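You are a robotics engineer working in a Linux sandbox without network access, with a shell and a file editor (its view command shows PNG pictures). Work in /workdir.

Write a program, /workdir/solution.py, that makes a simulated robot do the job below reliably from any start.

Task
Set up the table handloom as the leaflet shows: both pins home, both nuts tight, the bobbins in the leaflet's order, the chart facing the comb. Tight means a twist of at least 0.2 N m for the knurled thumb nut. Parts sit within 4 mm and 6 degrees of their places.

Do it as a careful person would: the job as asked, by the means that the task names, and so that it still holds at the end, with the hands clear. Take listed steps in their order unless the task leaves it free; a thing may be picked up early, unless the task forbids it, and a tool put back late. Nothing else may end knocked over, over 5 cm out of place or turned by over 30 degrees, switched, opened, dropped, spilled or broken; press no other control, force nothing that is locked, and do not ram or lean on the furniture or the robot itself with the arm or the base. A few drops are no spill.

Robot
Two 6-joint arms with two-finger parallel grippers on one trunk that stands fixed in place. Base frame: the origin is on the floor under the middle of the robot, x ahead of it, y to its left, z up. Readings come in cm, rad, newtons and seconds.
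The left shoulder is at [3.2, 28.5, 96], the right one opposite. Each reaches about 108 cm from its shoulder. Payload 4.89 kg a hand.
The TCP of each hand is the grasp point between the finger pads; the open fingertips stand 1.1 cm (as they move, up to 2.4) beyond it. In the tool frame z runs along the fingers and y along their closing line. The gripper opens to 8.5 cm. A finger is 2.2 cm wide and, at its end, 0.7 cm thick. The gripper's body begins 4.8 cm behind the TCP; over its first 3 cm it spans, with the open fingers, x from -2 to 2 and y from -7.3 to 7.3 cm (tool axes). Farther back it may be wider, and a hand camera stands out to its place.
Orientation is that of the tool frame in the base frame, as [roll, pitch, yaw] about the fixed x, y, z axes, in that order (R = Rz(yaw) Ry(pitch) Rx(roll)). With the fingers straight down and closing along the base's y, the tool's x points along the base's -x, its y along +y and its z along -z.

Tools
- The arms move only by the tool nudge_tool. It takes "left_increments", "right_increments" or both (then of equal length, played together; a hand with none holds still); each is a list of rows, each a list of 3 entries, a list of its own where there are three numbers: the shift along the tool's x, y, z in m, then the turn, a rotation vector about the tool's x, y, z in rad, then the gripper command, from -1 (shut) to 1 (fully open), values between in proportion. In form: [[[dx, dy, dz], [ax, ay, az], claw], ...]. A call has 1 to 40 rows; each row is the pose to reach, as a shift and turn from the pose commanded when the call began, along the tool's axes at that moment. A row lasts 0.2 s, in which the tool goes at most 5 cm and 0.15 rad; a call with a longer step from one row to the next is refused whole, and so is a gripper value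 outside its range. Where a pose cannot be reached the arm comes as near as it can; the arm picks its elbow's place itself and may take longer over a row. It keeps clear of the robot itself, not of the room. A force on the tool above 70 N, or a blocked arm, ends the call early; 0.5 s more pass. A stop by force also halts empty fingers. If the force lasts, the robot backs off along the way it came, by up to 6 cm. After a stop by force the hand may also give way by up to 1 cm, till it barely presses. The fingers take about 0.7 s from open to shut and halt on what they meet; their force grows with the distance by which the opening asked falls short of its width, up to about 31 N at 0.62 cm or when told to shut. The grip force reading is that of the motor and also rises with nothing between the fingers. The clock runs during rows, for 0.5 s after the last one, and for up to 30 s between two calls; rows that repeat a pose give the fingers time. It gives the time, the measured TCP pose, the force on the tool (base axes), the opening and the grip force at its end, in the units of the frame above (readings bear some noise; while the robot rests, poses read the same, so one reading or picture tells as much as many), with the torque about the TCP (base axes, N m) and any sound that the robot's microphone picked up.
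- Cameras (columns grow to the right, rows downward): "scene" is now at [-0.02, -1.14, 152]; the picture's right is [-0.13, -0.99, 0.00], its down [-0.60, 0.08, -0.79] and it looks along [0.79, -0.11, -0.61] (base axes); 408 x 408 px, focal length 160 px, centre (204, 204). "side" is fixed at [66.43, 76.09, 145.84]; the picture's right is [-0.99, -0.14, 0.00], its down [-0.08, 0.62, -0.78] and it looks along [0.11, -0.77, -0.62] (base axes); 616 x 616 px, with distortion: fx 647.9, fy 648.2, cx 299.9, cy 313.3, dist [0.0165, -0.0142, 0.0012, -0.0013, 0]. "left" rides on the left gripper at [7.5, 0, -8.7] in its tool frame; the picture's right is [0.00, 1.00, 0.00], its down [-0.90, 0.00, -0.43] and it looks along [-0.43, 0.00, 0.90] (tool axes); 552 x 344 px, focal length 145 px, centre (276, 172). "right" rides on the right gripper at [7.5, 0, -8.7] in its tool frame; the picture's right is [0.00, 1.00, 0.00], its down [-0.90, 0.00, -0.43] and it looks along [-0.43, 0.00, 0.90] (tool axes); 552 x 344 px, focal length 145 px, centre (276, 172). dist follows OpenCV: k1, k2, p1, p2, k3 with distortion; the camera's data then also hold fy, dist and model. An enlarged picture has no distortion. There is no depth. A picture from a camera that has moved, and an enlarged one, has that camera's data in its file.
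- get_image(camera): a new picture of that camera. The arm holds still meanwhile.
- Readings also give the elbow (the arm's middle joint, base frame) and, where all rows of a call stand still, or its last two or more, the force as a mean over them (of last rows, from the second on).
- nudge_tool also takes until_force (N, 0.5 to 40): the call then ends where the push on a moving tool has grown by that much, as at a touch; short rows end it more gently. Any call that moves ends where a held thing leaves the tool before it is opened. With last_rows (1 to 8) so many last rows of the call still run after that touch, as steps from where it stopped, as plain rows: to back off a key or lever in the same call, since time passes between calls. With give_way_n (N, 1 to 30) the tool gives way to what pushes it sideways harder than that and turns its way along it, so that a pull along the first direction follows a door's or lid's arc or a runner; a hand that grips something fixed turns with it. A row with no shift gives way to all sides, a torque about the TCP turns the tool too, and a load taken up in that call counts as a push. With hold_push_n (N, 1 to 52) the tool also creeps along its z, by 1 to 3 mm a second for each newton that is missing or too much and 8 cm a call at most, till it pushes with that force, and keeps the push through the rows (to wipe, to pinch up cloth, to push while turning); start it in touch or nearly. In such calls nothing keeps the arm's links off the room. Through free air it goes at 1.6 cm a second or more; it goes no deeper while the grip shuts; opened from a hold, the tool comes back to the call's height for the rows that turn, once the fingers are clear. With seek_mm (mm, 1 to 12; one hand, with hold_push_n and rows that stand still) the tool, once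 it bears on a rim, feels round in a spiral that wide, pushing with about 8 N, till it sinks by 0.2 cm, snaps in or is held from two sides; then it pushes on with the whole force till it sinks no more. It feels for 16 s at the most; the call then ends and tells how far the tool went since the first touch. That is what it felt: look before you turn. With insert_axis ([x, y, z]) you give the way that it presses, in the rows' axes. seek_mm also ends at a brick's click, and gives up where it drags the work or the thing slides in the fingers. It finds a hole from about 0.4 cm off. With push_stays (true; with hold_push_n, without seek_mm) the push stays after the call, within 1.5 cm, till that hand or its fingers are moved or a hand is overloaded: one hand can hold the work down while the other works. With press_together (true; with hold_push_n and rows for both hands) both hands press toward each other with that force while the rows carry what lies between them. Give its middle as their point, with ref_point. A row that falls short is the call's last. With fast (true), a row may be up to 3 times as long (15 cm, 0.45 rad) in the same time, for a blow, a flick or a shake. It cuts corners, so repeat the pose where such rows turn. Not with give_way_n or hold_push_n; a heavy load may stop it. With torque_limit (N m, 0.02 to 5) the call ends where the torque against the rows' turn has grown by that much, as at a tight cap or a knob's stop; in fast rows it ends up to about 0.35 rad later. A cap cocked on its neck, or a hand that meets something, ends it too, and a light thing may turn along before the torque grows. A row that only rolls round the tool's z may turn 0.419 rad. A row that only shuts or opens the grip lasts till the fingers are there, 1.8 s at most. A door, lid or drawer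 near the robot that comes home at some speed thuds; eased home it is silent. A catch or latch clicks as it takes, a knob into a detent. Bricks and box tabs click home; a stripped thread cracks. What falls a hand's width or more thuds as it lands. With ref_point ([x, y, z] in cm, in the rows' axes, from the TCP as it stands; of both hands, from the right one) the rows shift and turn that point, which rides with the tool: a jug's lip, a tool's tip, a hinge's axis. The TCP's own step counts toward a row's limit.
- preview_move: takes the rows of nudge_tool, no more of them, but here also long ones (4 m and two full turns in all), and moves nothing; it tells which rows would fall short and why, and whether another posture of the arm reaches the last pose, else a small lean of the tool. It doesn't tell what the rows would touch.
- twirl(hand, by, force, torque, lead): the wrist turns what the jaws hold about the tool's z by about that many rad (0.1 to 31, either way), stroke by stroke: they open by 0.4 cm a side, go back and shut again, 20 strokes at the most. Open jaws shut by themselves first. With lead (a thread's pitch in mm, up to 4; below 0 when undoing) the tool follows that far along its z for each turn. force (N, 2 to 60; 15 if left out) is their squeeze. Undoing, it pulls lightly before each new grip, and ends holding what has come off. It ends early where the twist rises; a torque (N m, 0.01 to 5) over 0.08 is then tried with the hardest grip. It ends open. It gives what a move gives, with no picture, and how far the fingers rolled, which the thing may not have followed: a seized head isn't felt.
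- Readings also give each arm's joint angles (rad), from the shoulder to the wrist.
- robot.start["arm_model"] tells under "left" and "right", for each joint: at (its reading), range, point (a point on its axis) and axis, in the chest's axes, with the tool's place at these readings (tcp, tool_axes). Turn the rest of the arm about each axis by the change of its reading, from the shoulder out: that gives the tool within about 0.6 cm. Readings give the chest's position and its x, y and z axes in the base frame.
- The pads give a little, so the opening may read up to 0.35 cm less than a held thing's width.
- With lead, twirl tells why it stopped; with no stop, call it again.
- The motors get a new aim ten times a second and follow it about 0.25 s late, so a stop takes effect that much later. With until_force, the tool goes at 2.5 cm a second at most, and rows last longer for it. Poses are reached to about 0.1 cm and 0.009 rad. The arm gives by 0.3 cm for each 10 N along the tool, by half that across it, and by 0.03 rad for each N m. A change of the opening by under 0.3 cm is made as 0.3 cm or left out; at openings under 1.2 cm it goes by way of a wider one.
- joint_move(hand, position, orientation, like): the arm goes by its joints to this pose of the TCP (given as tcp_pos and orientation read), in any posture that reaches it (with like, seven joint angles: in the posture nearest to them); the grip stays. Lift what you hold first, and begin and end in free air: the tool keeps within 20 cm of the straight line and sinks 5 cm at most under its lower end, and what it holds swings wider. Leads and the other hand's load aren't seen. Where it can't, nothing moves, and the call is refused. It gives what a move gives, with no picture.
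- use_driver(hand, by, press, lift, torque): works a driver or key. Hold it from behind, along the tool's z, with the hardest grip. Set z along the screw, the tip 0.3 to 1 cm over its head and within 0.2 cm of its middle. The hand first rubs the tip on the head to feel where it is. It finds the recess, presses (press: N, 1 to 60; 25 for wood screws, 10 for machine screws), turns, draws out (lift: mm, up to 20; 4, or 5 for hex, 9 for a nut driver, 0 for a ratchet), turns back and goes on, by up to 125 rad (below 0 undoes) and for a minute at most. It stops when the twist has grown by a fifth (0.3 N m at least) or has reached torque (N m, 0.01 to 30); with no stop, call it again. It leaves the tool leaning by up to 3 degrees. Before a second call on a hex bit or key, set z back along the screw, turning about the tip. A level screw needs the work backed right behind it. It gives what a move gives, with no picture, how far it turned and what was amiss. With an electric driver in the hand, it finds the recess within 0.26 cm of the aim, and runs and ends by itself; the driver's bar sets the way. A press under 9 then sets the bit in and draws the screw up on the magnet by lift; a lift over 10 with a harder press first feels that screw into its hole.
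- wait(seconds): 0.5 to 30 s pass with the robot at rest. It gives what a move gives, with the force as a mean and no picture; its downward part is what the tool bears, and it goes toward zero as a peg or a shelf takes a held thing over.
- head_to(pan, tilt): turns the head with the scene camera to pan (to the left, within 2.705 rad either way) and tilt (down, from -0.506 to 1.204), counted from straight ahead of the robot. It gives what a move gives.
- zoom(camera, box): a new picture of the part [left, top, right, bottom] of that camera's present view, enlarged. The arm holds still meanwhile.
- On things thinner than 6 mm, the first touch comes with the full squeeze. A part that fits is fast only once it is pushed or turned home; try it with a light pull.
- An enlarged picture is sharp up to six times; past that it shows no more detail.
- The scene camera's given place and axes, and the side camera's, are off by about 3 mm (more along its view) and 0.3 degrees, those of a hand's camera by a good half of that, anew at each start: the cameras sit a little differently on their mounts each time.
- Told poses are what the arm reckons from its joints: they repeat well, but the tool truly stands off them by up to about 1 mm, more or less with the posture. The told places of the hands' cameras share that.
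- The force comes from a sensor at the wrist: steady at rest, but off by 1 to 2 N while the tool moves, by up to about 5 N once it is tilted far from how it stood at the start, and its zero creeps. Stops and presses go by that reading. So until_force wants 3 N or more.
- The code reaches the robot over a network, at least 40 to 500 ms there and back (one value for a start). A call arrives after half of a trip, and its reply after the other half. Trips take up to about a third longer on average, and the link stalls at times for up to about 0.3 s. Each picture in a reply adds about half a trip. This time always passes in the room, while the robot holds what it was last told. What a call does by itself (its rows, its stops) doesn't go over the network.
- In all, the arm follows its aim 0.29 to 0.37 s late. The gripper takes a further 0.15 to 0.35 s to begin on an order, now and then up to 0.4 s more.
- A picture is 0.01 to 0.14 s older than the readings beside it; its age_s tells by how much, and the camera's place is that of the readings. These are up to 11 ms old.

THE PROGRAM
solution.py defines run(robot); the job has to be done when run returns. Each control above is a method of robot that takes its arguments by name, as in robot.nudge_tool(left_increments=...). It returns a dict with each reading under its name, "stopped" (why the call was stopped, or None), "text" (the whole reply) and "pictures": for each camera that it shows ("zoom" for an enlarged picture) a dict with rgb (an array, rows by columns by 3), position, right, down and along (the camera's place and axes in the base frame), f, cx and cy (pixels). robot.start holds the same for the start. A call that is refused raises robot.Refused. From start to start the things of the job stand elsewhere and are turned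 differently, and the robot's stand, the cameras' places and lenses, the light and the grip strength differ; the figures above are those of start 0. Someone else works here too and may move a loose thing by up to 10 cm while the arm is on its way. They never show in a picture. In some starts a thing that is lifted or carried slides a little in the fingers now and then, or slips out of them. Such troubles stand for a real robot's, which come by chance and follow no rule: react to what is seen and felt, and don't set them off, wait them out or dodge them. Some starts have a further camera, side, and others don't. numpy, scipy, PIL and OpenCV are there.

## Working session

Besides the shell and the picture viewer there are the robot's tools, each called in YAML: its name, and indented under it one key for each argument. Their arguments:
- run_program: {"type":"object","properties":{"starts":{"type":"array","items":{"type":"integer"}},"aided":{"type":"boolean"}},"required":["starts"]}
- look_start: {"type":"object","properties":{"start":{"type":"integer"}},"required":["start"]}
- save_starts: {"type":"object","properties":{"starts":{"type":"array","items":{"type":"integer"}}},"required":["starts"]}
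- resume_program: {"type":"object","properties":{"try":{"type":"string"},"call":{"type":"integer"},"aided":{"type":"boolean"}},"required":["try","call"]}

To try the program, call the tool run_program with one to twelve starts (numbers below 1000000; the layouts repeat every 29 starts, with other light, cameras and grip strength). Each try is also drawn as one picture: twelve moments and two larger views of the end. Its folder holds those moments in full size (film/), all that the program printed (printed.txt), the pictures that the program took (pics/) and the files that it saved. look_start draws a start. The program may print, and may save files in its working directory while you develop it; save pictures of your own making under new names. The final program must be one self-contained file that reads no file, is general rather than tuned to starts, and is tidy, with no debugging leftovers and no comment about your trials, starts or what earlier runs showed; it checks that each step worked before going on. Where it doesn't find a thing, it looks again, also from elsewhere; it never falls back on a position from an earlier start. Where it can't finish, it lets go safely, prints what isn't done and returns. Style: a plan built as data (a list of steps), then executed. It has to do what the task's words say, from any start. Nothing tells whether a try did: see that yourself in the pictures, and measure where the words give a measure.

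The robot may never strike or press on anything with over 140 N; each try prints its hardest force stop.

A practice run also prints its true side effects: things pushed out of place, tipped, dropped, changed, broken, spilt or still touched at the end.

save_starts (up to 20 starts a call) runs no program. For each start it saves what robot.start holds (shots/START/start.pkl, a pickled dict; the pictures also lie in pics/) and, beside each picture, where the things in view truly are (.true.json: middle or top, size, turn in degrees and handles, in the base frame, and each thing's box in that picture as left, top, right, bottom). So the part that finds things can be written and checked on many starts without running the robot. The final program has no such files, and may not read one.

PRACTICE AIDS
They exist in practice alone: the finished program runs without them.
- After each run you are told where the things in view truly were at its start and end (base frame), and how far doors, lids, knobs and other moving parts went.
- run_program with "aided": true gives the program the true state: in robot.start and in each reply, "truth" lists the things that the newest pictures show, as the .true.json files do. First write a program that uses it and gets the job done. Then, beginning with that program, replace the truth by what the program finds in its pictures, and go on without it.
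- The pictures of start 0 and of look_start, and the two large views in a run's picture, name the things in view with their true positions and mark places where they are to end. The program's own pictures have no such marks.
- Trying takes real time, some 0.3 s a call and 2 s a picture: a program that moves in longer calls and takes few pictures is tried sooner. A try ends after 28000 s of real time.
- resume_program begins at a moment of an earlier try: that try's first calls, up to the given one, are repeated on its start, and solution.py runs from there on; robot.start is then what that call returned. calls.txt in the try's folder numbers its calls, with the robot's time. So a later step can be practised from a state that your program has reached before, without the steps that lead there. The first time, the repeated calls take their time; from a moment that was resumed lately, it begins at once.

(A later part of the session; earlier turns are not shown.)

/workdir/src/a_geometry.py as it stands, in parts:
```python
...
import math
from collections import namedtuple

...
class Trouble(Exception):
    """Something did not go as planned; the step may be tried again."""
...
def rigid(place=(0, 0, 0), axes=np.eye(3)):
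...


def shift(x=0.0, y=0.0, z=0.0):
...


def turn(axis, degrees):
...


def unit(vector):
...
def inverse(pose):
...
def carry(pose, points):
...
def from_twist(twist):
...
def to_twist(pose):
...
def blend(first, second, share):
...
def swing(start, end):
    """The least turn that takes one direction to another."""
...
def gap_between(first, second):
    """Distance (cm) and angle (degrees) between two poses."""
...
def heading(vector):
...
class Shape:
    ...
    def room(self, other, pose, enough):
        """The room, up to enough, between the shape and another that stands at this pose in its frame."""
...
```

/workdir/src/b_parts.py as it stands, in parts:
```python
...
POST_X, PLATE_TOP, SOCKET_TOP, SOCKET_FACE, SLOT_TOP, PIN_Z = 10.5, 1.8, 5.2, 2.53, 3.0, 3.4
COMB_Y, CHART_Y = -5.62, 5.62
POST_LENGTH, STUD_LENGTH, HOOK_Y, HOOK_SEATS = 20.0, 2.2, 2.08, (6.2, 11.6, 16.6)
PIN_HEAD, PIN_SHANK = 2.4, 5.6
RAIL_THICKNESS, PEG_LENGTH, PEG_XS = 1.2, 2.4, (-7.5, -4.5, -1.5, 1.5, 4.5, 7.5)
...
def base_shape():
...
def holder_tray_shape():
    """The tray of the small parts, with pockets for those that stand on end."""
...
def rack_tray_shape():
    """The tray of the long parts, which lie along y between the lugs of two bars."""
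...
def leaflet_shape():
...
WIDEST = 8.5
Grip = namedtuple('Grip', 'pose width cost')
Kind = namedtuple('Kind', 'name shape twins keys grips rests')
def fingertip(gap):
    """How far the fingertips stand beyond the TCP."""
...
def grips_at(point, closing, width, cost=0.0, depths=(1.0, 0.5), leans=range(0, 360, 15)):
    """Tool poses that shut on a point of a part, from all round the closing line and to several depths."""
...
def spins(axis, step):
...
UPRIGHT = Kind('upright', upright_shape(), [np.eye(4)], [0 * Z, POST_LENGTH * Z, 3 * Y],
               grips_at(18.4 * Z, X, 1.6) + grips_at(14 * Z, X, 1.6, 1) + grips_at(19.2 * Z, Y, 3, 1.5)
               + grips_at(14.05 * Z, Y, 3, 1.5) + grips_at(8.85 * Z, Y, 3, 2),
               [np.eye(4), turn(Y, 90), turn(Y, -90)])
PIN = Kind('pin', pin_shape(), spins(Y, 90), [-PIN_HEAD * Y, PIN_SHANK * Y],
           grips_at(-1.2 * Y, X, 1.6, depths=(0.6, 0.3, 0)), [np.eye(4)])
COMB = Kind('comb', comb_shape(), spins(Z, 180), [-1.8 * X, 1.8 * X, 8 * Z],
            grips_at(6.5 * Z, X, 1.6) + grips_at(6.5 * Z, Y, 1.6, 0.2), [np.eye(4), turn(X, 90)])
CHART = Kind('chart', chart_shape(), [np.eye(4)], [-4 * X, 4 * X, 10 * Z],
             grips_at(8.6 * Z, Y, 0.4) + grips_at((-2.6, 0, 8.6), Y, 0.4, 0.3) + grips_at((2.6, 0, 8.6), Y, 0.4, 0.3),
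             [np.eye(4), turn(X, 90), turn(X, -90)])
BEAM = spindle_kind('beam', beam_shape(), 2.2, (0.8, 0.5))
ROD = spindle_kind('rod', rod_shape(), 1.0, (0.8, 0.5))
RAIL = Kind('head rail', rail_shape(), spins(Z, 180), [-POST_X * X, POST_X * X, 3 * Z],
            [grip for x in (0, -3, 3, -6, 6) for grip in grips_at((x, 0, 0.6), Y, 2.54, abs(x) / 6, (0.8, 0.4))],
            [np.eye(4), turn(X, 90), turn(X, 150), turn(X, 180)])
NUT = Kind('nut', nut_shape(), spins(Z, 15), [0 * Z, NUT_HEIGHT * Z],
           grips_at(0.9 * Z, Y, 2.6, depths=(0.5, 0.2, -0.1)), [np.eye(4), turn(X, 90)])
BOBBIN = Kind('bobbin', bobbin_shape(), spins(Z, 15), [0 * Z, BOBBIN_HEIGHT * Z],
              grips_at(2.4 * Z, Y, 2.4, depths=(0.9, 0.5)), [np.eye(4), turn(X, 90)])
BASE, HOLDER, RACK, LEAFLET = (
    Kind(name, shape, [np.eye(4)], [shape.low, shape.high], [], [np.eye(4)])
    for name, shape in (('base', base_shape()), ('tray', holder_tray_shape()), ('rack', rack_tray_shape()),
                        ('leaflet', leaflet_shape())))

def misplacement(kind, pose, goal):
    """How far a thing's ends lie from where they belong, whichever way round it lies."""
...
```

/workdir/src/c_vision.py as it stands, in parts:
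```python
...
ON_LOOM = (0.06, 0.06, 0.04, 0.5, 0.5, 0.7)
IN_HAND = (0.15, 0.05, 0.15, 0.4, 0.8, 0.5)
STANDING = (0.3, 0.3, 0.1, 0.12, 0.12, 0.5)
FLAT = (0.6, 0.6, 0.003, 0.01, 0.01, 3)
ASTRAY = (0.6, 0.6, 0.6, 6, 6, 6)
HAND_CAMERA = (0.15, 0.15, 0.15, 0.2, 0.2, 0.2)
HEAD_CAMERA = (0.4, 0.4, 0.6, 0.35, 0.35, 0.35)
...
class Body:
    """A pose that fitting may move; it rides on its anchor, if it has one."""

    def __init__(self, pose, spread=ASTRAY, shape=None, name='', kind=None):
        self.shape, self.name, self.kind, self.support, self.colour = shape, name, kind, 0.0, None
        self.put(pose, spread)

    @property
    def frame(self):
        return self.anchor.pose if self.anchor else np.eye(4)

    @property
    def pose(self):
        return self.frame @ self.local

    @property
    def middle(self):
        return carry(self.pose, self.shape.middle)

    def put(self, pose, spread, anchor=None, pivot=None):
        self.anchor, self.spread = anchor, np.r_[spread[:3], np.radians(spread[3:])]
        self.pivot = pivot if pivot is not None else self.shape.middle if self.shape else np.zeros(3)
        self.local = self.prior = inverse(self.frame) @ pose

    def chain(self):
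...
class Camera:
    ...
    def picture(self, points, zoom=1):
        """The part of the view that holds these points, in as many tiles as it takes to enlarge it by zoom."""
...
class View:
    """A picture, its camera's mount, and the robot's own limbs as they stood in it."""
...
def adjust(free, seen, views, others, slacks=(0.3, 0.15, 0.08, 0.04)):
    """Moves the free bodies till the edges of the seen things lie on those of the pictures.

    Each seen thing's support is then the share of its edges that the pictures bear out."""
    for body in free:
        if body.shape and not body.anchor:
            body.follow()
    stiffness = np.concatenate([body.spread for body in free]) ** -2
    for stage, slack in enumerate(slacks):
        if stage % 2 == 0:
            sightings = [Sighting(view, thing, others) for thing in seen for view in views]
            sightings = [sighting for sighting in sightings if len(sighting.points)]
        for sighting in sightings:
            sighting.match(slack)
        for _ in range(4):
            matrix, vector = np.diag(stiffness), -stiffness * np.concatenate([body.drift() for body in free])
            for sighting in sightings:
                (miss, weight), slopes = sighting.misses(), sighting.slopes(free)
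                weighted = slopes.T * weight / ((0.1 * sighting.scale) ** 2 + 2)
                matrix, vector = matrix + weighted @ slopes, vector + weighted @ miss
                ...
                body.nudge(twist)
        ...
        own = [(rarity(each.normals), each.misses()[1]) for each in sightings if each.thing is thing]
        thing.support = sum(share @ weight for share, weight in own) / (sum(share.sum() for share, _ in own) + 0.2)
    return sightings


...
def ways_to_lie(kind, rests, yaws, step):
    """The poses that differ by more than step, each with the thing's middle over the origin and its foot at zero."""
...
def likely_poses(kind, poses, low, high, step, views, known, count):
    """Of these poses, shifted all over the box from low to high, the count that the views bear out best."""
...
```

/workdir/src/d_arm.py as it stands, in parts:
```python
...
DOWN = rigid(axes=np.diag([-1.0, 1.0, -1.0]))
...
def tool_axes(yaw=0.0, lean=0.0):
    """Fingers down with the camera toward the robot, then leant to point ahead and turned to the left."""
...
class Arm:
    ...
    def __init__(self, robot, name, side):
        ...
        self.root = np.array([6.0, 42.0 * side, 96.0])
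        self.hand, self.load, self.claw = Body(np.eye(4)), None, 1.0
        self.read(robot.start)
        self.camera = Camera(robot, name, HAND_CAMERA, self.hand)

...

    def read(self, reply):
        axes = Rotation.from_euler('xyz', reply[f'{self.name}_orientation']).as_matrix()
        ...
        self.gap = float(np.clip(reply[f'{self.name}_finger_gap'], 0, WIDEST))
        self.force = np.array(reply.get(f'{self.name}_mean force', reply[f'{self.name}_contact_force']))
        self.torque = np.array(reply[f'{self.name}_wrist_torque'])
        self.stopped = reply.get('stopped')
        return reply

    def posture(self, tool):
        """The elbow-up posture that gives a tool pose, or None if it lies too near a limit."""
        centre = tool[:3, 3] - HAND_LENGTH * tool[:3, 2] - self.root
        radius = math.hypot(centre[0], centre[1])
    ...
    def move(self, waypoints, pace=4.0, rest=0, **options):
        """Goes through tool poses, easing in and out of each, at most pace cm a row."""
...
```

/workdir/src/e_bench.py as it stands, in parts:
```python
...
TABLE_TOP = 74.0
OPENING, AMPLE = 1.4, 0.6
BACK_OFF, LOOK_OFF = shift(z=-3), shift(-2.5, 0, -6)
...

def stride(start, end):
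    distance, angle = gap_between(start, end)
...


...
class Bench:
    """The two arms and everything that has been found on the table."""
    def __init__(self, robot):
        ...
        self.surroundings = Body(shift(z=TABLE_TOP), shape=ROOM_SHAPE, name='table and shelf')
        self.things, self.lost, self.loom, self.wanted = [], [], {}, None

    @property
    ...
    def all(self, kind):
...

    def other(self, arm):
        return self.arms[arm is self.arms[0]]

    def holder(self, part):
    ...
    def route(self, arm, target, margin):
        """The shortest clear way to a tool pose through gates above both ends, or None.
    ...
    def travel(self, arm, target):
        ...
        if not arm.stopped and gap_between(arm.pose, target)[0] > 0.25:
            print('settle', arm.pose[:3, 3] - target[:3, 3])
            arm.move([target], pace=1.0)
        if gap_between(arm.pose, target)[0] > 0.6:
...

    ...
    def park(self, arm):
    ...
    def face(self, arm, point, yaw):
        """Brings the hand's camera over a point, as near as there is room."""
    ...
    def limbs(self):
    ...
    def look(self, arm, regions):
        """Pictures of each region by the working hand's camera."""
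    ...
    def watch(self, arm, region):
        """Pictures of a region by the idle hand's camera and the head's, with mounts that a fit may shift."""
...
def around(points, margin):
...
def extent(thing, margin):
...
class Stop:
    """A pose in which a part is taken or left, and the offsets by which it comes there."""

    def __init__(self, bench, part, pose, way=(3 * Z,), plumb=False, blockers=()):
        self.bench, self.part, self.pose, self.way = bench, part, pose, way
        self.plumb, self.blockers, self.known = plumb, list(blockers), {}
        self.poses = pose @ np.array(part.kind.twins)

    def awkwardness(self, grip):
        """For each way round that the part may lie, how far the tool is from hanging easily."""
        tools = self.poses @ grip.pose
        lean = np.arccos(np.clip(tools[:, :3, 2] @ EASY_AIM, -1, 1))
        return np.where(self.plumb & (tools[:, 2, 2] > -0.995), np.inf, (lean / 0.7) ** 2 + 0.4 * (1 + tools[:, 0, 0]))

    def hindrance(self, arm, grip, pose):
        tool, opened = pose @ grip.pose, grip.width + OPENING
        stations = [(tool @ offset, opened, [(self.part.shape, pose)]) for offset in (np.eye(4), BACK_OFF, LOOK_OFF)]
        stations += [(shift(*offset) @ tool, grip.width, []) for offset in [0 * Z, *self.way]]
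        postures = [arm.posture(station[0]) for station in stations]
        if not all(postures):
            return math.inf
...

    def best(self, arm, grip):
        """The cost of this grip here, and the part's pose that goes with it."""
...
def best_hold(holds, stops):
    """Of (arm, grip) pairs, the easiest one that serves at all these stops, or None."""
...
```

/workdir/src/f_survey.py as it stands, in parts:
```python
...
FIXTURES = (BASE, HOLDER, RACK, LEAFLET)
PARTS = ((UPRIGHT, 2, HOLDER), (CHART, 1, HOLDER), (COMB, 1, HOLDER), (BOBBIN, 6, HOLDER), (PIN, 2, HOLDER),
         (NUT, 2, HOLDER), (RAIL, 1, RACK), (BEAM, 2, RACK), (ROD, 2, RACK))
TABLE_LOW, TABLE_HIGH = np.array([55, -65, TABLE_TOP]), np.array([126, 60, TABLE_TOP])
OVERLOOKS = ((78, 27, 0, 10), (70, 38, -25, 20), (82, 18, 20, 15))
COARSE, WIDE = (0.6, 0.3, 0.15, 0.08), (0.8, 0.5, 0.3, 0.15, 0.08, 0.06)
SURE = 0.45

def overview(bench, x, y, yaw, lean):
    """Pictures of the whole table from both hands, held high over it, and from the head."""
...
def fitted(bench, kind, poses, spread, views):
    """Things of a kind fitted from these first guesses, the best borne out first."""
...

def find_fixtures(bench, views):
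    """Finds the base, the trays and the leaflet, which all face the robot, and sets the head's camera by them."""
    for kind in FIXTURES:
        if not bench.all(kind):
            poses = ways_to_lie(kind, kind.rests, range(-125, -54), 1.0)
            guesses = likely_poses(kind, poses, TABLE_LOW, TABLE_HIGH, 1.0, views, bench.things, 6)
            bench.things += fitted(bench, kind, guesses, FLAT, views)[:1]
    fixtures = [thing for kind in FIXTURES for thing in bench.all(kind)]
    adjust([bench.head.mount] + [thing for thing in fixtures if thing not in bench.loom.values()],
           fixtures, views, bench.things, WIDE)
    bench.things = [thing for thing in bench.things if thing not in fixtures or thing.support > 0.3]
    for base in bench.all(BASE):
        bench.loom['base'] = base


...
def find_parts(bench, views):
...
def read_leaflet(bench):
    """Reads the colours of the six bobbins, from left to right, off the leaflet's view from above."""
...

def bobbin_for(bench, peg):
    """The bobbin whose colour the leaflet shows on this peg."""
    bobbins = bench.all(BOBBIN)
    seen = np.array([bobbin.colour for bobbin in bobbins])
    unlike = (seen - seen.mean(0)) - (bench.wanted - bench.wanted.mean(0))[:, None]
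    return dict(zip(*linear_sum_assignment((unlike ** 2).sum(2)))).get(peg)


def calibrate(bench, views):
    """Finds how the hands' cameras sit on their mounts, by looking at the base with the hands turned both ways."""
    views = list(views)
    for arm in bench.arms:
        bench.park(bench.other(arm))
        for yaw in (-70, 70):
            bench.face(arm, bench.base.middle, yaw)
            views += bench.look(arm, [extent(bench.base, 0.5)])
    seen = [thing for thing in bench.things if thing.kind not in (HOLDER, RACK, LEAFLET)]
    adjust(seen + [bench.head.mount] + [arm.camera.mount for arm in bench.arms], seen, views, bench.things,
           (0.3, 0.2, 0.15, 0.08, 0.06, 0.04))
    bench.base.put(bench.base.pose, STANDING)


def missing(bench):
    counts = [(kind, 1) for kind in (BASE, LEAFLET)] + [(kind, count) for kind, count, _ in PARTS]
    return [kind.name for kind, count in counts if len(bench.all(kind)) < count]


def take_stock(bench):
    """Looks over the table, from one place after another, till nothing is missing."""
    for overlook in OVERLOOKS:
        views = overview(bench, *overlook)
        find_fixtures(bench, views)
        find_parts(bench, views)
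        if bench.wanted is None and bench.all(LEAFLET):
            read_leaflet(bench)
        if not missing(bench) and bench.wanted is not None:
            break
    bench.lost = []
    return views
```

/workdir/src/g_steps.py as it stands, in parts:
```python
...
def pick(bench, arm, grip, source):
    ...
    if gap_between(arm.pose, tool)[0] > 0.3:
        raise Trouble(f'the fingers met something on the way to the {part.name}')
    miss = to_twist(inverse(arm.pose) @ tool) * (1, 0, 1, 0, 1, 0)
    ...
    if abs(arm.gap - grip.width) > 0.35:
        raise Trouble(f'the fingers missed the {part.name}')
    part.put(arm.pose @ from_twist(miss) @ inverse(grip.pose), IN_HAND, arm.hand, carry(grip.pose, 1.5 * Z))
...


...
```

```bash
cd /workdir; mkdir -p bak && cp -r src bak/src_$(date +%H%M) && python3 - <<'EOF'
import re
def sub(path, old, new, count=1):
    s=open(path).read(); assert old in s, (path, old); open(path,'w').write(s.replace(old,new,count))
sub('src/a_geometry.py','import namedtuple','import Counter, namedtuple')
sub('src/b_parts.py','''BASE, HOLDER, RACK, LEAFLET = (
    Kind(name, shape, [np.eye(4)], [shape.low, shape.high], [], [np.eye(4)])
    for name, shape in (('base', base_shape()), ('tray', holder_tray_shape()), ('rack', rack_tray_shape()),
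                        ('leaflet', leaflet_shape())))''','''BASE, HOLDER, RACK, LEAFLET = (
    Kind(name, shape, [np.eye(4)], [shape.low, shape.high], grips, [np.eye(4)]) for name, shape, grips in (
        ('base', base_shape(), grips_at((0, COMB_Y, 2.5), X, 4.74, depths=(0.3,), leans=(-20, 0, 20))),
        ('tray', holder_tray_shape(), []), ('rack', rack_tray_shape(), []), ('leaflet', leaflet_shape(), [])))''')
sub('src/c_vision.py','HAND_CAMERA = (0.15, 0.15, 0.15, 0.2, 0.2, 0.2)','HAND_CAMERA = (0.2, 0.2, 0.2, 0.2, 0.2, 0.2)')
sub('src/c_vision.py','''        self.shape, self.name, self.kind, self.support, self.colour = shape, name, kind, 0.0, None
''','''        self.shape, self.name, self.kind = shape, name, kind
        self.support, self.shown, self.colour, self.way_in = 0.0, 0.0, None, (3 * Z,)
''')
sub('src/c_vision.py','''    Each seen thing's support is then the share of its edges that the pictures bear out."""''','''    Of each seen thing, shown then tells how much is in view, and support what share of that the pictures bear out."""''')
sub('src/c_vision.py','''        thing.support = sum(share @ weight for share, weight in own) / (sum(share.sum() for share, _ in own) + 0.2)''','''        thing.shown = sum(share.sum() for share, _ in own)
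        thing.support = sum(share @ weight for share, weight in own) / (thing.shown + 0.2)''')
sub('src/d_arm.py','''        self.hand, self.load, self.claw = Body(np.eye(4)), None, 1.0
''','''        self.hand, self.load, self.claw, self.grasp = Body(np.eye(4)), None, 1.0, 0.0
''')
sub('src/d_arm.py','''    def read(self, reply):''','''    @property
    def grip(self):
        return Grip(inverse(self.load.local), self.gap, 0.0)

    @property
    def has_dropped(self):
        return self.load is not None and self.gap < 0.4 * self.grasp

    def read(self, reply):''')
sub('src/d_arm.py','''        self.force = np.array(reply.get(f'{self.name}_mean force', reply[f'{self.name}_contact_force']))
        self.torque = np.array(reply[f'{self.name}_wrist_torque'])
        self.stopped = reply.get('stopped')
''','''        self.stopped = reply.get('stopped')
''')
sub('src/d_arm.py','''        return reply

    def set_gap(self, gap):
        self.claw = min(2 * gap / WIDEST - 1, 1.0)
        self.move([self.pose], rest=3)''','''        if self.has_dropped:
            raise Trouble(f'the {self.load.name} slipped out of the fingers')
        return reply

    def set_gap(self, gap):
        self.claw = min(2 * gap / WIDEST - 1, 1.0)
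        self.move([self.pose], rest=3)

    def twirl(self, angle, torque, lead):
        """Screws the thing between the fingers in by one stroke; gives the angle (rad) that they rolled."""
        reply = self.read(self.robot.twirl(hand=self.name, by=angle, torque=torque, lead=lead))
        self.claw = 2 * self.gap / WIDEST - 1
        return reply['fingers rolled']''')

sub('src/e_bench.py','''def stride(start, end):''','''def stand_off(arm, tool):
    """Where the hand waits and looks before it closes in; nearer to the shoulder if the arm is too short."""
    poses = [shift(*pull * unit(arm.root - tool[:3, 3])) @ tool @ LOOK_OFF for pull in (0, 2, 4)]
    return next(filter(arm.posture, poses), poses[-1])


def stride(start, end):''')
sub('src/e_bench.py','''        self.things, self.lost, self.loom, self.wanted = [], [], {}, None
''','''        self.things, self.lost, self.loom, self.views, self.wanted = [], [], {}, [], None
        self.achieved = set()
''')
sub('src/e_bench.py','''    def other(self, arm):''','''    def spare(self, kind):
        return [thing for thing in self.all(kind) if thing not in self.loom.values()]

    def lose(self, thing):
        """Notes that a thing is not where it was thought to be."""
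        self.things.remove(thing)
        self.loom = {name: part for name, part in self.loom.items() if part is not thing or name == 'base'}
        self.lost.append(thing)

    def other(self, arm):''')
sub('src/e_bench.py',"""            print('settle', arm.pose[:3, 3] - target[:3, 3])
""","")
sub('src/e_bench.py','''    """A pose in which a part is taken or left, and the offsets by which it comes there."""

    def __init__(self, bench, part, pose, way=(3 * Z,), plumb=False, blockers=()):
        self.bench, self.part, self.pose, self.way = bench, part, pose, way
        self.plumb, self.blockers, self.known = plumb, list(blockers), {}
        self.poses = pose @ np.array(part.kind.twins)
''','''    """A pose in which a part is taken or left, and the offsets by which it comes there.

    A part that is to be screwed on wants a plumb hand that can roll either way from the loom's y."""

    def __init__(self, bench, part, pose, way=(3 * Z,), screwed=False, blockers=()):
        self.bench, self.part, self.pose, self.way = bench, part, pose, way
        self.screwed, self.blockers, self.known = screwed, list(blockers), {}
        self.poses = pose @ np.array(spins(Z, 180) if screwed else part.kind.twins)
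''')
sub('src/e_bench.py','self.plumb & (','self.screwed & (')
sub('src/e_bench.py','''        tool, opened = pose @ grip.pose, grip.width + OPENING
        stations = [(tool @ offset, opened, [(self.part.shape, pose)]) for offset in (np.eye(4), BACK_OFF, LOOK_OFF)]
        stations += [(shift(*offset) @ tool, grip.width, []) for offset in [0 * Z, *self.way]]
        postures = [arm.posture(station[0]) for station in stations]
''','''        tool, opened = pose @ grip.pose, min(grip.width + OPENING, WIDEST)
        stations = [(at, opened, [(self.part.shape, pose)]) for at in (tool, tool @ BACK_OFF, stand_off(arm, tool))]
        stations += [(shift(*offset) @ tool, grip.width, []) for offset in [0 * Z, *self.way]]
        postures = [arm.posture(station[0]) for station in stations]
        postures += [arm.posture(tool @ BACK_OFF @ turn(Z, roll)) for roll in (-SWEEP, SWEEP) if self.screwed]
''')
sub('src/e_bench.py','OPENING, AMPLE = 1.4, 0.6','OPENING, AMPLE, SWEEP = 1.4, 0.6, 57')

sub('src/f_survey.py','SURE = 0.45','SURE, DOUBTFUL = 0.45, 0.25')
sub('src/f_survey.py','''def find_fixtures(bench, views):
    """Finds the base, the trays and the leaflet, which all face the robot, and sets the head's camera by them."""
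    for kind in FIXTURES:
        if not bench.all(kind):
            poses = ways_to_lie(kind, kind.rests, range(-125, -54), 1.0)
            guesses = likely_poses(kind, poses, TABLE_LOW, TABLE_HIGH, 1.0, views, bench.things, 6)
            bench.things += fitted(bench, kind, guesses, FLAT, views)[:1]
    fixtures = [thing for kind in FIXTURES for thing in bench.all(kind)]
    adjust([bench.head.mount] + [thing for thing in fixtures if thing not in bench.loom.values()],
           fixtures, views, bench.things, WIDE)
    bench.things = [thing for thing in bench.things if thing not in fixtures or thing.support > 0.3]
    for base in bench.all(BASE):
        bench.loom['base'] = base
''','''def check_stock(bench, views):
    """Fits the loose things anew, and gives up for lost those that the pictures do not bear out."""
    for thing in [thing for thing in bench.things if not thing.anchor]:
        adjust([thing], [each for each in bench.things if thing in each.chain()], views, bench.things, COARSE)
        if thing.support < (0.7 * SURE if thing.shown > 0.5 else 0.4 * thing.shown):
            bench.lose(thing)


def find_fixtures(bench, views):
    """Finds the base, the trays and the leaflet, which all face the robot, and sets the cameras roughly by them."""
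    found = []
    for kind in FIXTURES:
        if not bench.all(kind):
            poses = ways_to_lie(kind, kind.rests, range(-125, -54), 1.0)
            guesses = likely_poses(kind, poses, TABLE_LOW, TABLE_HIGH, 1.0, views, bench.things, 6)
            found.append(fitted(bench, kind, guesses, FLAT, views)[0])
            bench.things.append(found[-1])
    if found:
        mounts = [] if 'calibrated' in bench.achieved else [view.mount for view in views]
        adjust(found + mounts, found, views, bench.things, WIDE)
    bench.things = [thing for thing in bench.things if thing not in found or thing.support > 0.7 * SURE]
    for base in set(bench.all(BASE)) & set(found):
        bench.loom['base'] = base
        for part in set(bench.loom.values()) - {base}:
            part.anchor = base
''')
s=open('src/f_survey.py').read()
s=s[:s.index('def bobbin_for')]+'''def bobbin_for(bench, peg):
    """The loose bobbin of the colour that the leaflet shows on this peg; the pegs to its left are still free."""
    seen = np.array([bobbin.colour for bobbin in bench.spare(BOBBIN)])
    cast = np.mean([bobbin.colour for bobbin in bench.all(BOBBIN)], axis=0) - bench.wanted.mean(0)
    pegs = [each for each in range(len(PEG_XS)) if f'bobbin {each + 1}' not in bench.loom]
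    rows, columns = linear_sum_assignment(((seen - cast - bench.wanted[pegs, None]) ** 2).sum(2))
    return [bench.spare(BOBBIN)[column] for row, column in zip(rows, columns) if pegs[row] == peg]


def missing(bench):
    counts = [(kind, 1) for kind in (BASE, LEAFLET)] + [(kind, count) for kind, count, _ in PARTS]
    return [kind.name for kind, count in counts if len(bench.all(kind)) < count]


def take_stock(bench):
    """Looks over the table, from one place after another, till nothing is missing."""
    for arm in bench.arms:
        if arm.has_dropped:
            arm.load.put(arm.load.pose, ASTRAY)
            bench.lose(arm.load)
            arm.load = None
    for overlook in OVERLOOKS:
        bench.views = overview(bench, *overlook)
        check_stock(bench, bench.views)
        find_fixtures(bench, bench.views)
        find_parts(bench, bench.views)
        if bench.wanted is None and bench.all(LEAFLET):
            read_leaflet(bench)
        if not missing(bench) and bench.wanted is not None:
            bench.lost = []
            break
    if not bench.all(BASE):
        raise Trouble('the base is nowhere to be seen')
    bench.achieved.add('surveyed')


def calibrate(bench):
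    """Finds how the hands' cameras sit on their mounts, by looking at the base with the hands turned both ways."""
    close = []
    for arm in bench.arms:
        bench.park(bench.other(arm))
        for yaw in (-70, 70):
            bench.face(arm, bench.base.middle, yaw)
            close += bench.look(arm, [extent(bench.base, 0.5)])
    seen = [thing for thing in bench.things if thing.kind not in (HOLDER, RACK, LEAFLET)]
    adjust(seen + [bench.head.mount] + [arm.camera.mount for arm in bench.arms], seen, bench.views + close,
           bench.things, (0.3, 0.2, 0.15, 0.08, 0.06, 0.04))
    adjust([bench.base], [bench.base], close, bench.things, (0.08,))
    if bench.base.support < SURE:
        raise Trouble('the base is not where it was')
    bench.base.put(bench.base.pose, STANDING)
    bench.achieved.add('calibrated')
'''
s=s.replace('''"""The loose bobbin of the colour that the leaflet shows on this peg; the pegs to its left are still free."""''','''"""The loose bobbin, if there is one, whose colour the leaflet shows on this peg."""''').replace('SURE, DOUBTFUL = 0.45, 0.25','SURE, DOUBTFUL = 0.45, 0.3').replace('0.7 * SURE','DOUBTFUL')
open('src/f_survey.py','w').write(s)
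EOF
git -C /workdir status 2>/dev/null | head -1
rm src/g_steps.py
cat > src/g_handling.py <<'EOF'


# ---------------------------------------------------------------- taking, regrasping and leaving parts

def resting(bench, part):
    return Stop(bench, part, part.pose, part.way_in)


def holds(arms, part):
    return [(arm, grip) for arm in arms for grip in part.kind.grips]


def let_go(arm):
    """Opens the fingers and draws the hand back; the part is then taken to stay where it is."""
    part, arm.load = arm.load, None
    if part:
        part.put(part.pose, ASTRAY)
    arm.set_gap(max(arm.gap, arm.grasp) + OPENING)
    arm.move([arm.pose @ BACK_OFF, stand_off(arm, arm.pose)], pace=1.5)


def close_in(bench, arm, grip, source):
    """Looks at the part from near by, then shuts the fingers on it; gives its pose between them."""
    part, expected = source.part, source.part.pose
    hold = inverse(expected) @ source.best(arm, grip)[1] @ grip.pose
    bench.travel(arm, stand_off(arm, expected @ hold))
    arm.set_gap(grip.width + OPENING)
    adjust([part], [part], bench.look(arm, [extent(part, 1.5)]), bench.things)
    if part.support < DOUBTFUL or misplacement(part.kind, part.pose, expected) > 1.5:
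        raise Trouble(f'the {part.name} is not where it was')
    tool, arm.grasp = part.pose @ hold, grip.width
    arm.move([tool @ BACK_OFF])
    arm.move([tool], pace=0.5, until_force=5)
    if gap_between(arm.pose, tool)[0] > 0.3:
        arm.move([tool @ BACK_OFF], pace=1.5)
        raise Trouble(f'the fingers met something on the way to the {part.name}')
    miss = to_twist(inverse(arm.pose) @ tool) * (1, 0, 1, 0, 1, 0)
    arm.set_gap(0)
    if abs(arm.gap - grip.width) > 0.35 or arm.gap < 0.4 * grip.width:
        let_go(arm)
        raise Trouble(f'the fingers missed the {part.name}')
    return arm.pose @ from_twist(miss) @ inverse(grip.pose)


def take_over(arm, part, pose):
    part.put(pose, IN_HAND, arm.hand, carry(inverse(pose) @ arm.pose, 1.5 * Z))
    arm.load, arm.grasp = part, arm.gap


def pick(bench, arm, grip, source):
    bench.park(bench.other(arm))
    take_over(arm, source.part, close_in(bench, arm, grip, source))
    arm.move([shift(*offset) @ arm.pose for offset in source.way[::-1]], pace=1.0)


def table_area(bench):
    """The half planes that bound the stretch of table on which the base, the trays and the leaflet stand."""
    return ConvexHull(np.vstack([extent(thing, 0)[:, :2] for thing in bench.things if thing.kind in FIXTURES])).equations


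def has_room(bench, part, pose, margin):
    """Whether the part would stand well on the table in this pose, and clear of all else."""
    foot = carry(pose, part.shape.skin)[:, :2]
    others = [(thing.shape, thing.pose) for thing in bench.things if thing is not part]
    return ((np.c_[foot, np.ones(len(foot))] @ table_area(bench).T).max() < 0.5
            and bench.room([(part.shape, pose)], others, margin) >= margin)


def free_spots(bench, part):
    """Stops at which the part can be laid on the table, those near the middle first."""
    places = sorted(itertools.product(range(58, 104, 3), range(-30, 31, 3)), key=lambda at: math.dist(at, (70, 0)))
    poses = ways_to_lie(part.kind, part.kind.rests, range(0, 360, 45), 1.0)
    for (x, y), pose in itertools.product(places, poses):
        if has_room(bench, part, shift(x, y, TABLE_TOP) @ pose, 2.0):
            yield Stop(bench, part, shift(x, y, TABLE_TOP) @ pose)


def lay_down(bench, arm, goal=None):
    """Lays the held part on the table, if there is a spot for it from which it can be taken to the goal."""
    part = arm.load
    spots = (spot for spot in itertools.islice(free_spots(bench, part), 150) if spot.best(arm, arm.grip)[0] < math.inf)
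    spot = next((spot for spot in itertools.islice(spots, 12) if not goal or best_hold(holds(bench.arms, part), [goal, spot])), None)
    if spot:
        tool = spot.best(arm, arm.grip)[1] @ arm.grip.pose
        bench.park(bench.other(arm))
        bench.travel(arm, shift(z=3) @ tool)
        arm.move([shift(z=-0.15) @ tool], pace=0.5, until_force=4)
        part.way_in = spot.way
        let_go(arm)
    return spot


def hand_over(bench, giver, goal):
    """Passes the held part to the other hand, if that can take it in a grip that serves at the goal."""
    part, taker = giver.load, bench.other(giver)
    for lean, yaw, roll in itertools.product((60, 90, 30), (-60, -90), (0, 90, -90, 180)):
        tool = shift(64, 0, TABLE_TOP + 26) @ tool_axes(yaw * giver.side, lean) @ turn(Z, roll)
        if giver.posture(tool) and giver.posture(stand_off(giver, tool)) and bench.route(giver, tool, 1.8):
            offer = Stop(bench, part, tool @ part.local, (), blockers=giver.limbs(tool) + giver.limbs(tool, giver.gap + OPENING))
            if hold := best_hold(holds([taker], part), [goal, offer]):
                bench.travel(giver, tool)
                pose = close_in(bench, *hold, offer)
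                giver.load = None
                take_over(taker, part, pose)
                let_go(giver)
                return hold
    return None


def fetch(bench, part, goal):
    """Gets the part into a hand that can take it to the goal; gives that hand and the pose that the part will have."""
    for arm in bench.arms:
        if arm.load not in (None, part) and not lay_down(bench, arm):
            raise Trouble(f'there is no room to lay the {arm.load.name} down')
    for _ in range(6):
        if not (arm := bench.holder(part)):
            source = resting(bench, part)
            hold = best_hold(holds(bench.arms, part), [source, goal])
            if not (first := hold or best_hold(holds(bench.arms, part), [source])):
                raise Trouble(f'no grip gets at the {part.name}')
            pick(bench, *first, source)
        elif goal.best(arm, arm.grip)[0] < math.inf:
            hold = (arm, arm.grip)
        elif not (hold := None if lay_down(bench, arm, goal) else hand_over(bench, arm, goal)) and arm.load:
            lay_down(bench, arm)
        if hold:
            return hold[0], goal.best(*hold)[1]
    raise Trouble(f'no grip takes the {part.name} to its seat')
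EOF
cat > src/h_seats.py <<'EOF'


# ---------------------------------------------------------------- putting parts into their seats
# A seat is set by marks on the parts that bear it; its way lists the offsets by which the part comes in.

Seat = namedtuple('Seat', 'name kind marks way choice', defaults=[None])
SIDES = {'left': -POST_X, 'right': POST_X}
IN_PLACE = 0.3
THREAD_HEIGHT, THREAD_LEAD, STROKE, TIGHT = 0.63, 1.0, 1.8, 0.3


def seat_pose(bench, seat):
    """Where the part belongs, by the places of the parts that bear it."""
    marks = np.array([carry(bench.loom[host].pose, point) for host, point in seat.marks])
    axes = rigid(axes=bench.base.pose[:3, :3])
    if len(marks) > 1:
        axes = swing(axes[:3, 0], marks[1] - marks[0]) @ axes
    return shift(*marks.mean(0)) @ axes


def seat_stop(bench, seat, part):
    way = carry(rigid(axes=bench.base.pose[:3, :3]), seat.way)
    return Stop(bench, part, seat_pose(bench, seat), way, screwed=seat.kind is NUT)


def sight_seat(bench, arm, seat, part, regions):
    """Fits the part and the parts that bear it to new pictures from both hands and the head; gives the views."""
    free = list(dict.fromkeys([bench.base, part] + [bench.loom[host] for host, _ in seat.marks]))
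    watched = bench.watch(arm, np.vstack(regions + [extent(part, 1), extent(bench.base, 0)]))
    views = bench.look(arm, regions) + watched
    adjust(free + [view.mount for view in watched], list(dict.fromkeys(free + list(bench.loom.values()))), views, bench.things)
    if bench.base.support < DOUBTFUL:
        raise Trouble('the base is not where it was')
    return views


def find_in_hand(bench, arm, views):
    """Fits the held part anew after it has slid or tipped between the fingers."""
    part, found = arm.load, []
    before, pinch = part.pose, arm.pose @ shift(z=1.5)
    for x, z, tip in itertools.product((-0.8, 0, 0.8), (0, 0.8), (-14, -7, 0, 7, 14)):
        part.put(pinch @ shift(x, 0, z) @ turn(Y, tip) @ inverse(pinch) @ before, SLID, arm.hand, part.pivot)
        adjust([part], [part], views, bench.things, COARSE[:2] + COARSE[-1:])
        found.append((part.support, part.pose))
    support, pose = max(found, key=lambda pair: pair[0])
    take_over(arm, part, pose)
    return support


def line_up(bench, arm, seat, twin):
    """Brings the held part over its seat and gives the tool pose in which it is home."""
    part = arm.load

    def home():
        return seat_pose(bench, seat) @ twin @ inverse(part.local)

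    hover = shift(*seat_stop(bench, seat, part).way[0])
    bench.travel(arm, hover @ home())
    for _ in range(4):
        marks = [carry(bench.loom[host].pose, point) for host, point in seat.marks]
        views = sight_seat(bench, arm, seat, part, [around([mark, carry(hover, mark)], 2.5) for mark in marks])
        if part.support < DOUBTFUL and find_in_hand(bench, arm, views) < DOUBTFUL:
            break
        distance, angle = gap_between(arm.pose, hover @ home())
        if distance < 0.35 and angle < 1.5:
            return home()
        arm.move([shift(z=0.5) @ hover @ home(), hover @ home()], pace=1.0)
    raise Trouble(f'the {seat.name} could not be lined up')


def insert(bench, arm, seat, twin):
    """Feels the held part into its seat; where it meets something, draws it back and lines it up again."""
    slack = THREAD_HEIGHT + 0.2 if seat.kind is NUT else 0.25
    for force in (5, 8, 12):
        home = line_up(bench, arm, seat, twin)
        way = seat_stop(bench, seat, arm.load).way
        inward = -unit(way[-1])
        arm.move([shift(*offset) @ home for offset in [*way[1:], 0.12 * inward]], pace=0.5, until_force=force)
        short = (home[:3, 3] - arm.pose[:3, 3]) @ inward
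        if short < slack:
            return
        arm.move([shift(*offset) @ home for offset in way[::-1] if offset @ -inward > short - 0.1] or [arm.pose], pace=1.0)
    raise Trouble(f'the {seat.name} does not go in')


def check_seated(bench, arm, seat, part, slack):
    """Looks whether the part lies in its seat, and if so counts it to the loom."""
    views = sight_seat(bench, arm, seat, part, [extent(part, 2)])
    if part.support < DOUBTFUL or misplacement(part.kind, part.pose, seat_pose(bench, seat)) > slack:
        raise Trouble(f'the {seat.name} is not in its seat')
    height = (inverse(seat_pose(bench, seat)) @ part.pose)[2, 3] if seat.kind is NUT else 0
    part.put(seat_pose(bench, seat) @ shift(z=height), ON_LOOM, bench.base, np.zeros(3))
    adjust([part], [part], views, bench.things, (0.15, 0.08, 0.04))
    bench.loom[seat.name] = part


def install(seat, bench):
    choice = bench.spare(seat.kind) if seat.choice is None else bobbin_for(bench, seat.choice)
    if not choice:
        raise Trouble(f'the {seat.name} is nowhere to be seen')
    part = min(choice, key=lambda each: (not bench.holder(each), np.linalg.norm(each.middle - seat_pose(bench, seat)[:3, 3])))
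    goal = seat_stop(bench, seat, part)
    arm, pose = fetch(bench, part, goal)
    bench.park(bench.other(arm))
    insert(bench, arm, seat, inverse(goal.pose) @ pose)
    if seat.kind is NUT:
        part.put(part.pose, ASTRAY)
        arm.load = None
        arm.twirl(1.0, TIGHT, THREAD_LEAD)
        arm.move([arm.pose @ BACK_OFF], pace=1.5)
    else:
        let_go(arm)
    part.way_in = goal.way[:0:-1][::-1]
    check_seated(bench, arm, seat, part, IN_PLACE + THREAD_HEIGHT * (seat.kind is NUT))


def tighten(seat, bench):
    """Screws a nut down in short strokes that keep the fingers off the pegs, till it twice holds against the twist."""
    nut = bench.loom[seat.name]
    stop = seat_stop(bench, seat, nut)
    if not (hold := best_hold(holds(bench.arms, nut), [stop])):
        raise Trouble(f'no hand gets at the {seat.name}')
    (arm, grip), stalls = hold, 0
    twin = inverse(stop.pose) @ stop.best(*hold)[1]
    bench.park(bench.other(arm))
    bench.travel(arm, shift(z=THREAD_HEIGHT) @ stop.pose @ twin @ grip.pose @ BACK_OFF)
    arm.set_gap(grip.width + 1.2)
    sight_seat(bench, arm, seat, nut, [extent(nut, 2)])
    home = seat_pose(bench, seat) @ twin @ grip.pose
    height = (inverse(seat_pose(bench, seat)) @ nut.pose)[2, 3]
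    arm.move([shift(z=height) @ home], pace=0.5, until_force=5)
    for _ in range(40):
        arm.move([shift(z=max(height, 0.1)) @ home @ turn(Z, -SWEEP)])
        rolled = arm.twirl(STROKE, TIGHT, THREAD_LEAD)
        height -= rolled * THREAD_LEAD / (20 * math.pi)
        stalls = stalls + 1 if 'twist' in (arm.stopped or '') else 0
        if stalls >= 2 and rolled < 0.2:
            break
    arm.move([home @ BACK_OFF], pace=1.5)
    if stalls < 2:
        raise Trouble(f'the {seat.name} does not tighten')
    nut.put(seat_pose(bench, seat) @ shift(z=IN_PLACE), ASTRAY, bench.base)
    check_seated(bench, arm, seat, nut, IN_PLACE)
    bench.achieved.add(f'{seat.name} tight')


def studs_in_reach(bench, pose):
    """Whether a plumb hand will get at both nuts with the base in this pose."""
    def reaches(arm, x):
        nut = pose @ shift(x, 0, POST_LENGTH + RAIL_THICKNESS + 0.9 + 3.2)
        posture = arm.posture(nut @ DOWN @ shift(z=0.5 - fingertip(2.6)) @ turn(Z, 90))
        return posture and posture.elbow > 0.4

    return all(any(reaches(arm, x) for arm in bench.arms) for x in SIDES.values())


def draw_base_near(bench):
    """Slides the base by the least that brings both nuts within reach."""
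    base = bench.base
    moves = sorted(itertools.product(np.arange(0, -12, -0.5), np.arange(-3, 3.1, 0.5), range(-12, 13, 3)),
                   key=lambda move: math.hypot(move[0], move[1], 0.3 * move[2]))
    for x, y, yaw in moves:
        pose = shift(x, y) @ base.pose @ turn(Z, yaw)
        if studs_in_reach(bench, shift(x=0.5) @ pose) and all(
                has_room(bench, base, blend(base.pose, pose, share), 0.7 * share) for share in (1, 0.5)):
            source = Stop(bench, base, base.pose, ())
            if hold := best_hold(holds(bench.arms, base), [source, Stop(bench, base, pose, ())]):
                arm, grip = hold
                bench.park(bench.other(arm))
                close_in(bench, arm, grip, source)
                grasp = inverse(base.pose) @ arm.pose
                arm.move([pose @ grasp], pace=0.5, until_force=15)
                x, y, yaw = *(arm.pose @ inverse(grasp))[:2, 3], heading((arm.pose @ inverse(grasp))[:3, 0])
                base.put(shift(x, y, base.pose[2, 3]) @ turn(Z, yaw), STANDING)
                let_go(arm)
                adjust([base], [base], bench.look(arm, [extent(base, 0.5)]), bench.things, COARSE)
                if base.support < SURE or not studs_in_reach(bench, base.pose):
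                    raise Trouble('the base did not follow')
                return
    raise Trouble('the base cannot be brought within reach')
EOF
cat > src/i_plan.py <<'EOF'


# ---------------------------------------------------------------- the plan

def on_uprights(y, z):
    return [(f'{side} upright', (0, y, z)) for side in SIDES]


def from_above(depth):
    return [(0, 0, depth + 1.6), (0, 0, depth + 0.3)]


def over_hook(side):
    return [(0, 2.2 * side, 3.0), (0, 0.6 * side, 2.2), (0, 0.25 * side, 1.7), (0, 0.05 * side, 0.6)]


FRAME = [
    *(Seat(f'{side} upright', UPRIGHT, [('base', (x, 0, PLATE_TOP))], from_above(SOCKET_TOP - PLATE_TOP))
      for side, x in SIDES.items()),
    *(Seat(f'{side} pin', PIN, [('base', (x, -SOCKET_FACE, PIN_Z))], [(0, -PIN_SHANK - 1.2, 0), (0, -PIN_SHANK - 0.3, 0)])
      for side, x in SIDES.items()),
    Seat('comb', COMB, [('base', (0, COMB_Y, PLATE_TOP))], from_above(SLOT_TOP - PLATE_TOP)),
    Seat('chart', CHART, [('base', (0, CHART_Y, PLATE_TOP))], from_above(SLOT_TOP - PLATE_TOP)),
    Seat('lower beam', BEAM, on_uprights(-HOOK_Y, HOOK_SEATS[0] + 0.5),
         [(0, -2.8, 4.2), (0, -2.0, 3.0), (0, -0.8, 2.2), (0, -0.25, 1.8), (0, -0.05, 0.6)]),
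    Seat('front rod', ROD, on_uprights(-HOOK_Y, HOOK_SEATS[1] + 0.5),
         [(0, -2.6, 2.6), (0, -0.8, 2.1), (0, -0.25, 1.7), (0, -0.05, 0.6)]),
    Seat('back rod', ROD, on_uprights(HOOK_Y, HOOK_SEATS[1] + 0.5), over_hook(1)),
    Seat('upper beam', BEAM, on_uprights(-HOOK_Y, HOOK_SEATS[2] + 0.5), over_hook(-1)),
    Seat('head rail', RAIL, on_uprights(0, POST_LENGTH), from_above(STUD_LENGTH)),
]
NUTS = [Seat(f'{side} nut', NUT, [(f'{side} upright', (0, 0, POST_LENGTH + RAIL_THICKNESS))], [(0, 0, 2.6), (0, 0, 1.4)])
        for side in SIDES]
BOBBINS = [Seat(f'bobbin {peg + 1}', BOBBIN, [('head rail', (x, 0, RAIL_THICKNESS))], from_above(PEG_LENGTH), peg)
           for peg, x in enumerate(PEG_XS)][::-1]


def inspect(bench):
    """With the hands clear, looks whether every part is still in its seat."""
    for arm in bench.arms:
        bench.park(arm)
    region, parts = np.vstack([extent(part, 1) for part in bench.loom.values()]), list(bench.loom.values())
    cameras = [arm.camera for arm in bench.arms] + [bench.head]
    views = [View(camera.picture(region), Body(camera.mount.pose, HAND_CAMERA), bench.limbs()) for camera in cameras]
    adjust(parts + [view.mount for view in views], parts, views, bench.things)
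    if bench.base.support < DOUBTFUL:
        raise Trouble('the base is not where it was')
    for seat in FRAME + NUTS + BOBBINS:
        part = bench.loom[seat.name]
        if part.shown > 0.5 and part.support < 0.5 * DOUBTFUL:
            bench.lose(part)
            bench.achieved.discard(f'{seat.name} tight')
            raise Trouble(f'the {seat.name} has left its seat')
    bench.achieved.add('inspected')


Step = namedtuple('Step', 'name act is_done')


def achieving(name, act, mark):
    return Step(name, act, lambda bench: mark in bench.achieved)


def installing(seat):
    return Step(f'put the {seat.name} in place', functools.partial(install, seat), lambda bench: seat.name in bench.loom)


def tightening(seat):
    return achieving(f'tighten the {seat.name}', functools.partial(tighten, seat), f'{seat.name} tight')


PLAN = [
    achieving('find the parts and read the leaflet', take_stock, 'surveyed'),
    achieving('calibrate the cameras', calibrate, 'calibrated'),
    Step('stand the base within reach', draw_base_near,
         lambda bench: len(bench.loom) > 1 or 'base' in bench.loom and studs_in_reach(bench, bench.base.pose)),
    *map(installing, FRAME),
    *(step(seat) for seat in NUTS for step in (installing, tightening)),
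    *map(installing, BOBBINS),
    achieving('inspect the loom', inspect, 'inspected'),
]
PATIENCE = 6


def undone(bench):
    return [step for step in PLAN if not step.is_done(bench)]


def give_up(bench):
    """Lays down what the hands hold and takes them clear."""
    for arm in bench.arms:
        try:
            if arm.has_dropped:
                arm.load = None
            if arm.load:
                lay_down(bench, arm)
            bench.travel(arm, shift(62, 30 * arm.side, TABLE_TOP + 34) @ tool_axes())
        except (Trouble, bench.robot.Refused) as trouble:
            print(f'clearing the {arm.name} hand: {trouble}')


def run(robot):
    """Does the first step of the plan that is not done, again and again; after a trouble it takes stock anew."""
    bench, setbacks = Bench(robot), Counter()
    while (steps := undone(bench)) and setbacks[steps[0].name] < PATIENCE:
        try:
            steps[0].act(bench)
        except (Trouble, robot.Refused) as trouble:
            print(f'{steps[0].name}: {trouble}')
            setbacks[steps[0].name] += 1
            bench.achieved.discard('surveyed')
    if steps:
        give_up(bench)
        print('not done:', '; '.join(step.name for step in steps if step is not PLAN[0] or len(bench.loom) < 2))
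    else:
        print('the loom is set up')
EOF
sed -i 's/^STANDING = /SLID = (0.6, 0.05, 0.6, 0.5, 6, 0.5)\nSTANDING = /' src/c_vision.py; python3 -c "
import glob
for f in sorted(glob.glob('src/*.py')): exec(compile(open(f).read(),f,'exec'))
print(len(PLAN))"
```

```text
25
```

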